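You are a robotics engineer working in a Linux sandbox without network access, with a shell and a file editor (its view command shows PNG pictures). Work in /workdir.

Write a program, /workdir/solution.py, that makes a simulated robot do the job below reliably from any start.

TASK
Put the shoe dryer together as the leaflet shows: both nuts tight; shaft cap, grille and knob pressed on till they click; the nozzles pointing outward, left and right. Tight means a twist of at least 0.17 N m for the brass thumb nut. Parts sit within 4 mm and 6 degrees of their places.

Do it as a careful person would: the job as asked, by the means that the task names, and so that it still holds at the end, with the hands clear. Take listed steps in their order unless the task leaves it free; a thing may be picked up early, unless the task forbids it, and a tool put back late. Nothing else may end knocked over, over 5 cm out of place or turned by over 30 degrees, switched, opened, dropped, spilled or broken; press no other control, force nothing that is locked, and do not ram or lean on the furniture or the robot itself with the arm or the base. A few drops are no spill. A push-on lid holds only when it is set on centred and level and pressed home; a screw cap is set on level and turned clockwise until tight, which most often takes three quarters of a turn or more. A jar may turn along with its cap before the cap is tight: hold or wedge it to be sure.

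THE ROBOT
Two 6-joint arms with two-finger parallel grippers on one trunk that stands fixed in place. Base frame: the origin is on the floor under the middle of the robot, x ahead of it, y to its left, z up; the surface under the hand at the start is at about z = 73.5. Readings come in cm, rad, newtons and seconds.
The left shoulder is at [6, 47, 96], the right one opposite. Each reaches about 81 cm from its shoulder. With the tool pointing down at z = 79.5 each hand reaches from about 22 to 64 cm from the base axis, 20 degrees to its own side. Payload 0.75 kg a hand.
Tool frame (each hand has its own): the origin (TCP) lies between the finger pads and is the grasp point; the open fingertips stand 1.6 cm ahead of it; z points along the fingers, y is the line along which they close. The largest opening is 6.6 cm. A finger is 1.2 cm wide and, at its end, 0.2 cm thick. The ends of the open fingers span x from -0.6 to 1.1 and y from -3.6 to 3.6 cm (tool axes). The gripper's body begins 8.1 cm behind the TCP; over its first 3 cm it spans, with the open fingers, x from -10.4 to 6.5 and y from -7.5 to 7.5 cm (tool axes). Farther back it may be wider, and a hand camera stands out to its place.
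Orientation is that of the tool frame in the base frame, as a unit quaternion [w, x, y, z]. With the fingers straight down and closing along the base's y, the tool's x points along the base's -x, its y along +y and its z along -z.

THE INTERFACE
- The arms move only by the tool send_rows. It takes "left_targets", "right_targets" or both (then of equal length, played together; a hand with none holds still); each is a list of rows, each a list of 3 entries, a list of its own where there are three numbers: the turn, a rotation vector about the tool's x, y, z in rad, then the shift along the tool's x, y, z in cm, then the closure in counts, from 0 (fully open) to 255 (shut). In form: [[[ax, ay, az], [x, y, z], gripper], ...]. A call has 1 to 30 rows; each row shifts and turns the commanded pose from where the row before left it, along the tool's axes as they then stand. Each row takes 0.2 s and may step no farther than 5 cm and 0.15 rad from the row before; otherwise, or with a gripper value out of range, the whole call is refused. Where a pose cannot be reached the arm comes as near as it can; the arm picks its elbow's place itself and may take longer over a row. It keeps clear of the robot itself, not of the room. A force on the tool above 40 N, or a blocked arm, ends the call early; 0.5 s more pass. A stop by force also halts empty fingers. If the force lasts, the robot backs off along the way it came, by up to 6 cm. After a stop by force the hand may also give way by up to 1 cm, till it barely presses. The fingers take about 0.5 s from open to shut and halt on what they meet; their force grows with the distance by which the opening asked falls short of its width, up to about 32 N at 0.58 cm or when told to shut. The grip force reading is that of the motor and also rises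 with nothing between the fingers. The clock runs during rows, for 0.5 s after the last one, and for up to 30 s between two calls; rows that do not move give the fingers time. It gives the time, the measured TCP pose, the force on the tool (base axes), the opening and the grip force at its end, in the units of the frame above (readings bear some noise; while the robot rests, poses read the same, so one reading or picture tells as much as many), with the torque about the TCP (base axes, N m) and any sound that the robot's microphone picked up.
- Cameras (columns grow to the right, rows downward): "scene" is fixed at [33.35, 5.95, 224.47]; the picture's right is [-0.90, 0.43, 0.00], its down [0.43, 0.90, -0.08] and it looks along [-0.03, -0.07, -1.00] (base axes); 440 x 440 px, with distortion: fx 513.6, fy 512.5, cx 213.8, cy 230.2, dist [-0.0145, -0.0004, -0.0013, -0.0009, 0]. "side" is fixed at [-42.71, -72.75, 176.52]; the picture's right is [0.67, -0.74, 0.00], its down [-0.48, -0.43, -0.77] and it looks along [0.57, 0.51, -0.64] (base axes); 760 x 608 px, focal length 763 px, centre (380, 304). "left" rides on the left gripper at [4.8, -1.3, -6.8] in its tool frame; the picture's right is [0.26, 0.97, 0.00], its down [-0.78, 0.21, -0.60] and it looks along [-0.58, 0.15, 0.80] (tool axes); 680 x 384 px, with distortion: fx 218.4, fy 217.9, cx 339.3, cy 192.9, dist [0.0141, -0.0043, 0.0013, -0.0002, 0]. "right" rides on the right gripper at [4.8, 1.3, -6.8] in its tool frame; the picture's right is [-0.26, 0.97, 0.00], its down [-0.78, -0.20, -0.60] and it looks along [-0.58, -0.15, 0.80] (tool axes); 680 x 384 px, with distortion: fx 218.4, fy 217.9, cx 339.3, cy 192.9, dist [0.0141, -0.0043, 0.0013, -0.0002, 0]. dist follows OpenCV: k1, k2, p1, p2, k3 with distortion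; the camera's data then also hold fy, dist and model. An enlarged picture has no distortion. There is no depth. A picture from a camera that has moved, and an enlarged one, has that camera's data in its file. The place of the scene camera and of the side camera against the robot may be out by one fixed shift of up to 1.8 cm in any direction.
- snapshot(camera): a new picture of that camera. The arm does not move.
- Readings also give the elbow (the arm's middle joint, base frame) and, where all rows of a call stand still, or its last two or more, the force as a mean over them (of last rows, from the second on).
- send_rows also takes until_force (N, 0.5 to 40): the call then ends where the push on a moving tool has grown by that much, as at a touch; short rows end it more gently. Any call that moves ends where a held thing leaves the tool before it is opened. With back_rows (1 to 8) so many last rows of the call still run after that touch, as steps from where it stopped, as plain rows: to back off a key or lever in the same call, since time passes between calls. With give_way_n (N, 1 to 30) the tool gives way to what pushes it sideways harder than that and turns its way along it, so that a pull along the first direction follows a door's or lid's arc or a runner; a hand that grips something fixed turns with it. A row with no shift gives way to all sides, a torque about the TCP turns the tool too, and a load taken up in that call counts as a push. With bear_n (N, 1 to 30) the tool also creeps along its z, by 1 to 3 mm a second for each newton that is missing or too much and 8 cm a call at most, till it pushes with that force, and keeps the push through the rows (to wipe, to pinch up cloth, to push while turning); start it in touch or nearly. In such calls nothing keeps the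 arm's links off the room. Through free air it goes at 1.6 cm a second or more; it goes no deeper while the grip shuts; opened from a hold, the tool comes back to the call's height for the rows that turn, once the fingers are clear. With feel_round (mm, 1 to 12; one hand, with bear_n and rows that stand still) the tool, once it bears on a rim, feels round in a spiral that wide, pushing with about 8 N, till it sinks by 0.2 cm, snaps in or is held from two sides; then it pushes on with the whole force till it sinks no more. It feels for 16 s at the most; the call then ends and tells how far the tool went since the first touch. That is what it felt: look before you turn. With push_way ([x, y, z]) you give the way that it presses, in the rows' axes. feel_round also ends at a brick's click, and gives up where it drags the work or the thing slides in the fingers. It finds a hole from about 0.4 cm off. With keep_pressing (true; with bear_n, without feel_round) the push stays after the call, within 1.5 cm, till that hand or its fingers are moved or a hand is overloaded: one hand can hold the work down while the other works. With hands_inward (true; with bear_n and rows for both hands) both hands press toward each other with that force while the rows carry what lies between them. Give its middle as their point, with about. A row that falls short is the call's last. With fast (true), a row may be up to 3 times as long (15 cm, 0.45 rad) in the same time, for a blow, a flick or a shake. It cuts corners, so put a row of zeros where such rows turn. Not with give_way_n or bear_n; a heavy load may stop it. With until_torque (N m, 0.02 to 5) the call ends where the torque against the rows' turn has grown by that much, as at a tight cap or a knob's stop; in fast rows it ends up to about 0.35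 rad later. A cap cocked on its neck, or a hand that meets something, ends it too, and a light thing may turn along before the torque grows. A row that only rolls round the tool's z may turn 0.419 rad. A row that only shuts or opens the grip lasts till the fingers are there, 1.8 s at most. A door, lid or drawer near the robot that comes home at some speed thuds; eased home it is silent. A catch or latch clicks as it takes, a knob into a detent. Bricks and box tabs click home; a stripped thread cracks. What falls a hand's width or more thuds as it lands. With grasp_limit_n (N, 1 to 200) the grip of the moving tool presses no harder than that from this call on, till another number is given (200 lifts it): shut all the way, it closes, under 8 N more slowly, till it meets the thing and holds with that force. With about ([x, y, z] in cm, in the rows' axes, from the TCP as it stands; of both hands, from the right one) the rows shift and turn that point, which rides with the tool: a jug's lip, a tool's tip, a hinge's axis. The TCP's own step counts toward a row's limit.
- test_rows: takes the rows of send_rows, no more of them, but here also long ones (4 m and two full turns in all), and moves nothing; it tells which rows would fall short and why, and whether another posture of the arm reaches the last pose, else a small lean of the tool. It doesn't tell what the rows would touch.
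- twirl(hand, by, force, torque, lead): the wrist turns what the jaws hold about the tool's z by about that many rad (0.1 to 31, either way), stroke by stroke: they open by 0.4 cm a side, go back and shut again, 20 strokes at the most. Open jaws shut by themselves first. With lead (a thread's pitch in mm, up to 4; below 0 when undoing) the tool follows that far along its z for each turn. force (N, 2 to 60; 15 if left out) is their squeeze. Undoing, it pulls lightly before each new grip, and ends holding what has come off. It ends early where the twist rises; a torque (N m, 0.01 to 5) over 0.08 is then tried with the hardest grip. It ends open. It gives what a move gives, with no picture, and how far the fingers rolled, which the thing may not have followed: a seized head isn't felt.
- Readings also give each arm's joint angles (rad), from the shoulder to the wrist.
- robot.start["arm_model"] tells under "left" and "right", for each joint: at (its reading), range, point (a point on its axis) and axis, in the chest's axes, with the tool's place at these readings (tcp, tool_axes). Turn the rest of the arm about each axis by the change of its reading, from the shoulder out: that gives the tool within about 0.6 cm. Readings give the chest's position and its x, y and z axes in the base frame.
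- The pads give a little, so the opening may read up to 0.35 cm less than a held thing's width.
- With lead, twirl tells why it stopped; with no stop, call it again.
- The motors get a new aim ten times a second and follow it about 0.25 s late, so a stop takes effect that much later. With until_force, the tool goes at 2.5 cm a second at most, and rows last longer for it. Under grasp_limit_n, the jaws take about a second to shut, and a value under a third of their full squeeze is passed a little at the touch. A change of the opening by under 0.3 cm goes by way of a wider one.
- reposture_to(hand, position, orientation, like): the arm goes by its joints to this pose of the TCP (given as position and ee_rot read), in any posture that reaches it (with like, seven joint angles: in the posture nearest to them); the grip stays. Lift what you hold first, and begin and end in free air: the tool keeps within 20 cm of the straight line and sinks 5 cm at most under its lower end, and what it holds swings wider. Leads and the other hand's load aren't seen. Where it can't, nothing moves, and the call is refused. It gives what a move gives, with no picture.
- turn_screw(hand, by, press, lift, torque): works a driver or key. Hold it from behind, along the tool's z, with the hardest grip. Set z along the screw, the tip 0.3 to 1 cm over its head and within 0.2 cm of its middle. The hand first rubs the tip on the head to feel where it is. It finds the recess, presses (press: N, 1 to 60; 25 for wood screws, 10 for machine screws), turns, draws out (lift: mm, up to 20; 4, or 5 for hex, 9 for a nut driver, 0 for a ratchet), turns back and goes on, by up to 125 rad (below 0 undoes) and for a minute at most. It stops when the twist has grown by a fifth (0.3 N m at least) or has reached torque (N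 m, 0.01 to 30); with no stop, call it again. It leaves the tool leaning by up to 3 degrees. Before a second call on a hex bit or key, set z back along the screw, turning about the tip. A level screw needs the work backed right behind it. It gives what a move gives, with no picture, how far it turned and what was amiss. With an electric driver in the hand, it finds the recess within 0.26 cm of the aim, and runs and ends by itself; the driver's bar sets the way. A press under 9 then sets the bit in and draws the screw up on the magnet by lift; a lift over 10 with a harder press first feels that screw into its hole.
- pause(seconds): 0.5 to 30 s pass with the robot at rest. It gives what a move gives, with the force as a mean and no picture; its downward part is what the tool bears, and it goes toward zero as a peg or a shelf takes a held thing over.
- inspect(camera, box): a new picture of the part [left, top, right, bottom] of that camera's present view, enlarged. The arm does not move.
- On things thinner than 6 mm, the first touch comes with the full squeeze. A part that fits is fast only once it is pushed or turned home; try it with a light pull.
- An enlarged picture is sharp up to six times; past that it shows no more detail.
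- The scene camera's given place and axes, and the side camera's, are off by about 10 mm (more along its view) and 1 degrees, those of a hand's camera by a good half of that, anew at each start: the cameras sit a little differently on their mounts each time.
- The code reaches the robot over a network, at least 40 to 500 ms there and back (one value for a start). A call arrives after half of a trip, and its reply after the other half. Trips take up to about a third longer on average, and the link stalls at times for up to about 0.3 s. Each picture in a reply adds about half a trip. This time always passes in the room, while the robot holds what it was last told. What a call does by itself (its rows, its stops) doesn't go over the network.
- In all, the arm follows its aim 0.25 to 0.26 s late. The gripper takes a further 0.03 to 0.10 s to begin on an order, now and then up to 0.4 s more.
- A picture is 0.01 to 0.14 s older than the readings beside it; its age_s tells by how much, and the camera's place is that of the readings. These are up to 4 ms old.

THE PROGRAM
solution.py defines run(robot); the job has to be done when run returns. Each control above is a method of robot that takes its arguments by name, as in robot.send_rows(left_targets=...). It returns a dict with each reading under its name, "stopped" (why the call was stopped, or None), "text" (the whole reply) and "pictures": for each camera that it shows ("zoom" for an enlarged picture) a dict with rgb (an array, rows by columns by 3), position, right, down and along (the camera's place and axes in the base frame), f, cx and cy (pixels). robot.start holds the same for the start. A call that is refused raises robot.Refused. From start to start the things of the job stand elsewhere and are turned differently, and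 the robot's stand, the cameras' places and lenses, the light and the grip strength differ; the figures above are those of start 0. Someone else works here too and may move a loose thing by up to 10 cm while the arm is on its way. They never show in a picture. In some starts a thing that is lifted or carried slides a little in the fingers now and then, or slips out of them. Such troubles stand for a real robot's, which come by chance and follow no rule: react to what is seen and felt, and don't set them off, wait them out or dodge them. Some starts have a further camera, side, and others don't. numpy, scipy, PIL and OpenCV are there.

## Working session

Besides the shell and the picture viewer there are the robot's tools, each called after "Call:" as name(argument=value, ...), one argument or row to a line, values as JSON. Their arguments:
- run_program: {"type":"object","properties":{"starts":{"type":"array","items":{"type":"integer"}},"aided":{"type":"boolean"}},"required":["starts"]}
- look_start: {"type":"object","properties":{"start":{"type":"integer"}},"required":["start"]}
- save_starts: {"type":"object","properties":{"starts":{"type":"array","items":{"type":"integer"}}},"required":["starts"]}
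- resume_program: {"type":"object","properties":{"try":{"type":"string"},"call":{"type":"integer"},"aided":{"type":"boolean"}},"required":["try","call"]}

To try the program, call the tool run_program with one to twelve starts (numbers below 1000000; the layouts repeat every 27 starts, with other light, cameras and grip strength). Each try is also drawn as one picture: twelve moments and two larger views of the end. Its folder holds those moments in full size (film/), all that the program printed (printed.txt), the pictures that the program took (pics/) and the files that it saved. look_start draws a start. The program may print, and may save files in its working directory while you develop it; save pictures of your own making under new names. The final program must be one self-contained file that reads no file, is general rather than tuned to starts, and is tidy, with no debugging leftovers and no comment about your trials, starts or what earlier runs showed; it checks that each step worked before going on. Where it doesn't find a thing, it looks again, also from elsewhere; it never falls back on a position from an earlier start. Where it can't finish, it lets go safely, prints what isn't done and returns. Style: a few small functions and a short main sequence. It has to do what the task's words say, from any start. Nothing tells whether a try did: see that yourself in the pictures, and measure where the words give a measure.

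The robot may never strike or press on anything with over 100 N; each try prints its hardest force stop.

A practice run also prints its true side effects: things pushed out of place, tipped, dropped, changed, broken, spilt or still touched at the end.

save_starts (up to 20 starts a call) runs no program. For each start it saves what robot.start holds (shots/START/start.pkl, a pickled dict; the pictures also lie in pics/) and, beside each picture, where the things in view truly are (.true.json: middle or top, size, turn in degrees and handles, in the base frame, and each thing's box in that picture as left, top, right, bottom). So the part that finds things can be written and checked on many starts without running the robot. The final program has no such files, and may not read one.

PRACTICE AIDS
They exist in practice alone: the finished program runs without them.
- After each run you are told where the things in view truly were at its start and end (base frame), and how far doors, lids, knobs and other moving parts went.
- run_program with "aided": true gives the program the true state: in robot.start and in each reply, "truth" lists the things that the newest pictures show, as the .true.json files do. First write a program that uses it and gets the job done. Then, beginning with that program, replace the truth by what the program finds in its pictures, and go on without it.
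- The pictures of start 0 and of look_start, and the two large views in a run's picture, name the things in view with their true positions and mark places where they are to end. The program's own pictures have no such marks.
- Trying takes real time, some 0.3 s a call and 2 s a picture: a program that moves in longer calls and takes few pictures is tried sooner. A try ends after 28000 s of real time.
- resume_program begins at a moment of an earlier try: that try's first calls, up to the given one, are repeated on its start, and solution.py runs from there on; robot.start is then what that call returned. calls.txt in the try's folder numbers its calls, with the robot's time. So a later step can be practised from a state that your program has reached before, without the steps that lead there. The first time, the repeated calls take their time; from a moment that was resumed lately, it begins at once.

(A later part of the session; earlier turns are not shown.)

View /tmp/m2010b.png

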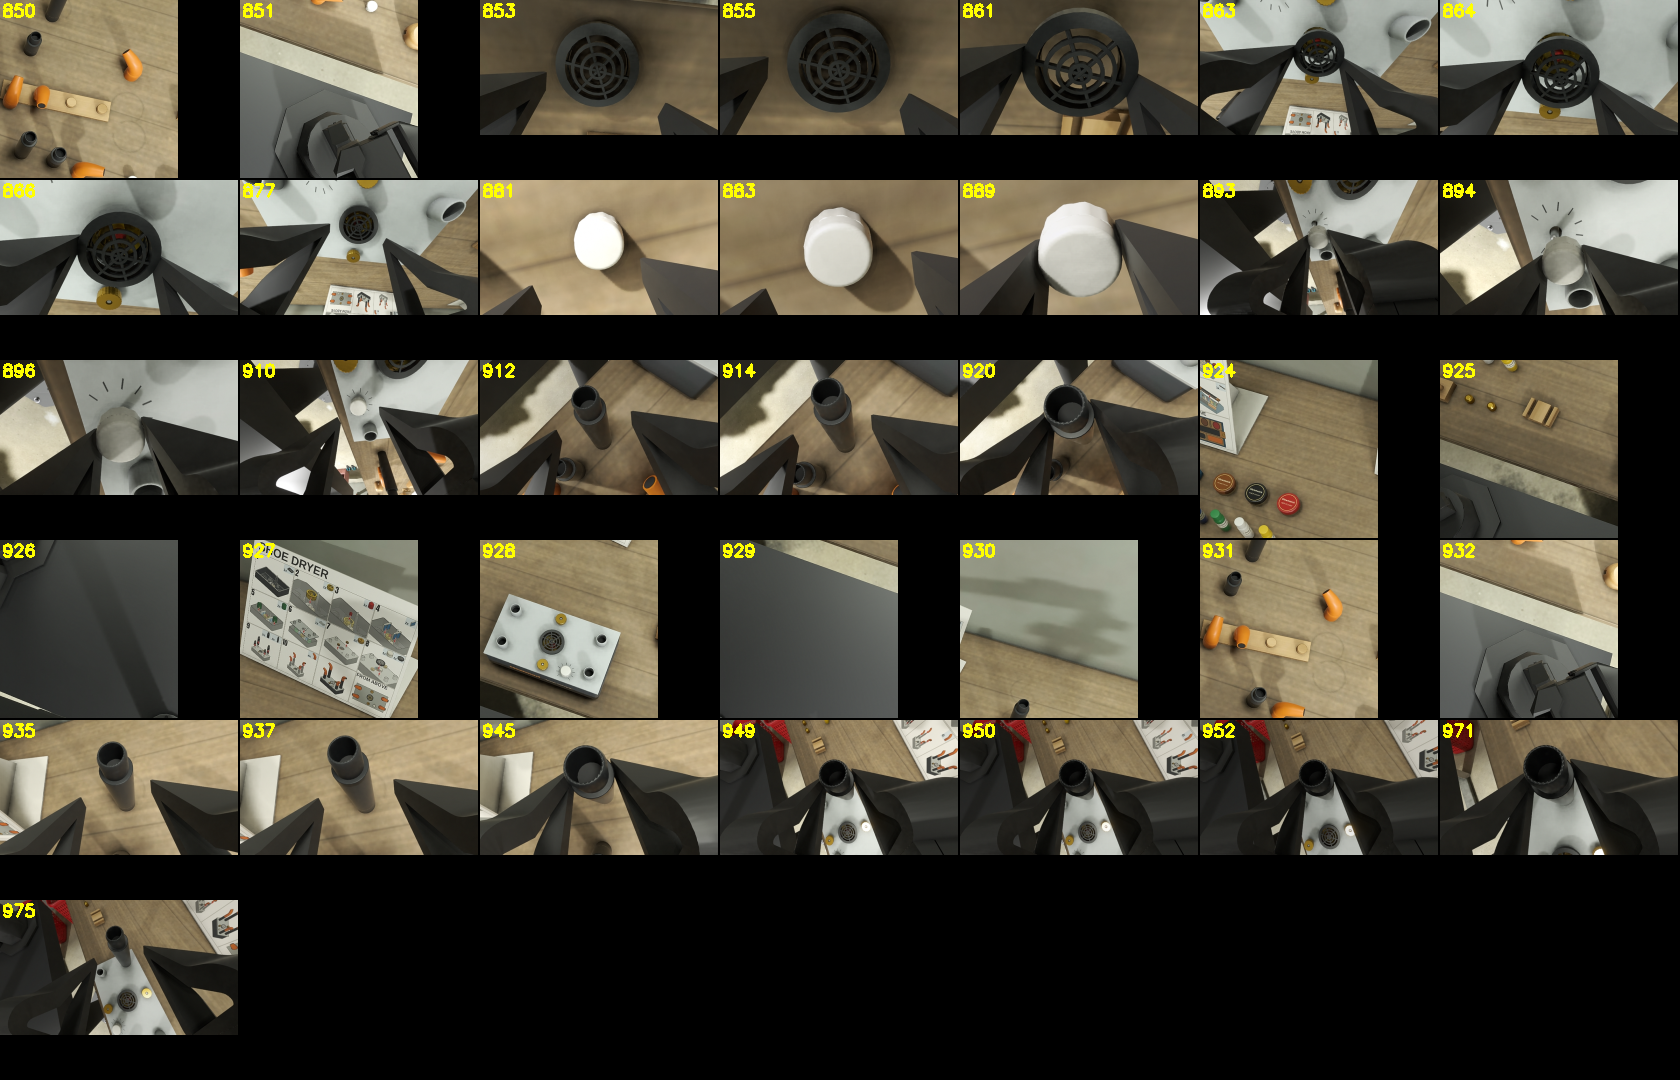

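```bash
cd /workdir && python -m py_compile solution.py && cmp solution.py runs/044_start2018/solution.py && echo "identical to the tested file"; grep -nE "^(import|from) " solution.py; grep -nE "\bopen\(|truth|pickle|imwrite|imread|#dbg|np\.(load|save)" solution.py; grep -n "print(" solution.py; wc -l solution.py
```

```text
identical to the tested file
1:import collections
2:import contextlib
3:import copy
4:import functools
5:import itertools
6:import math
7:import re
9:import cv2
10:import numpy as np
11:from scipy.interpolate import CubicSpline
12:from scipy.spatial import ConvexHull
13:from scipy.spatial.transform import Rotation
2547:            print("Trouble:", trouble)
2629:            print("Trouble:", trouble)
2642:        print("Stopped:", trouble)
2645:    print("Not done: " + ", ".join(undone) if undone else "The shoe dryer is put together.")
2645 solution.py
```

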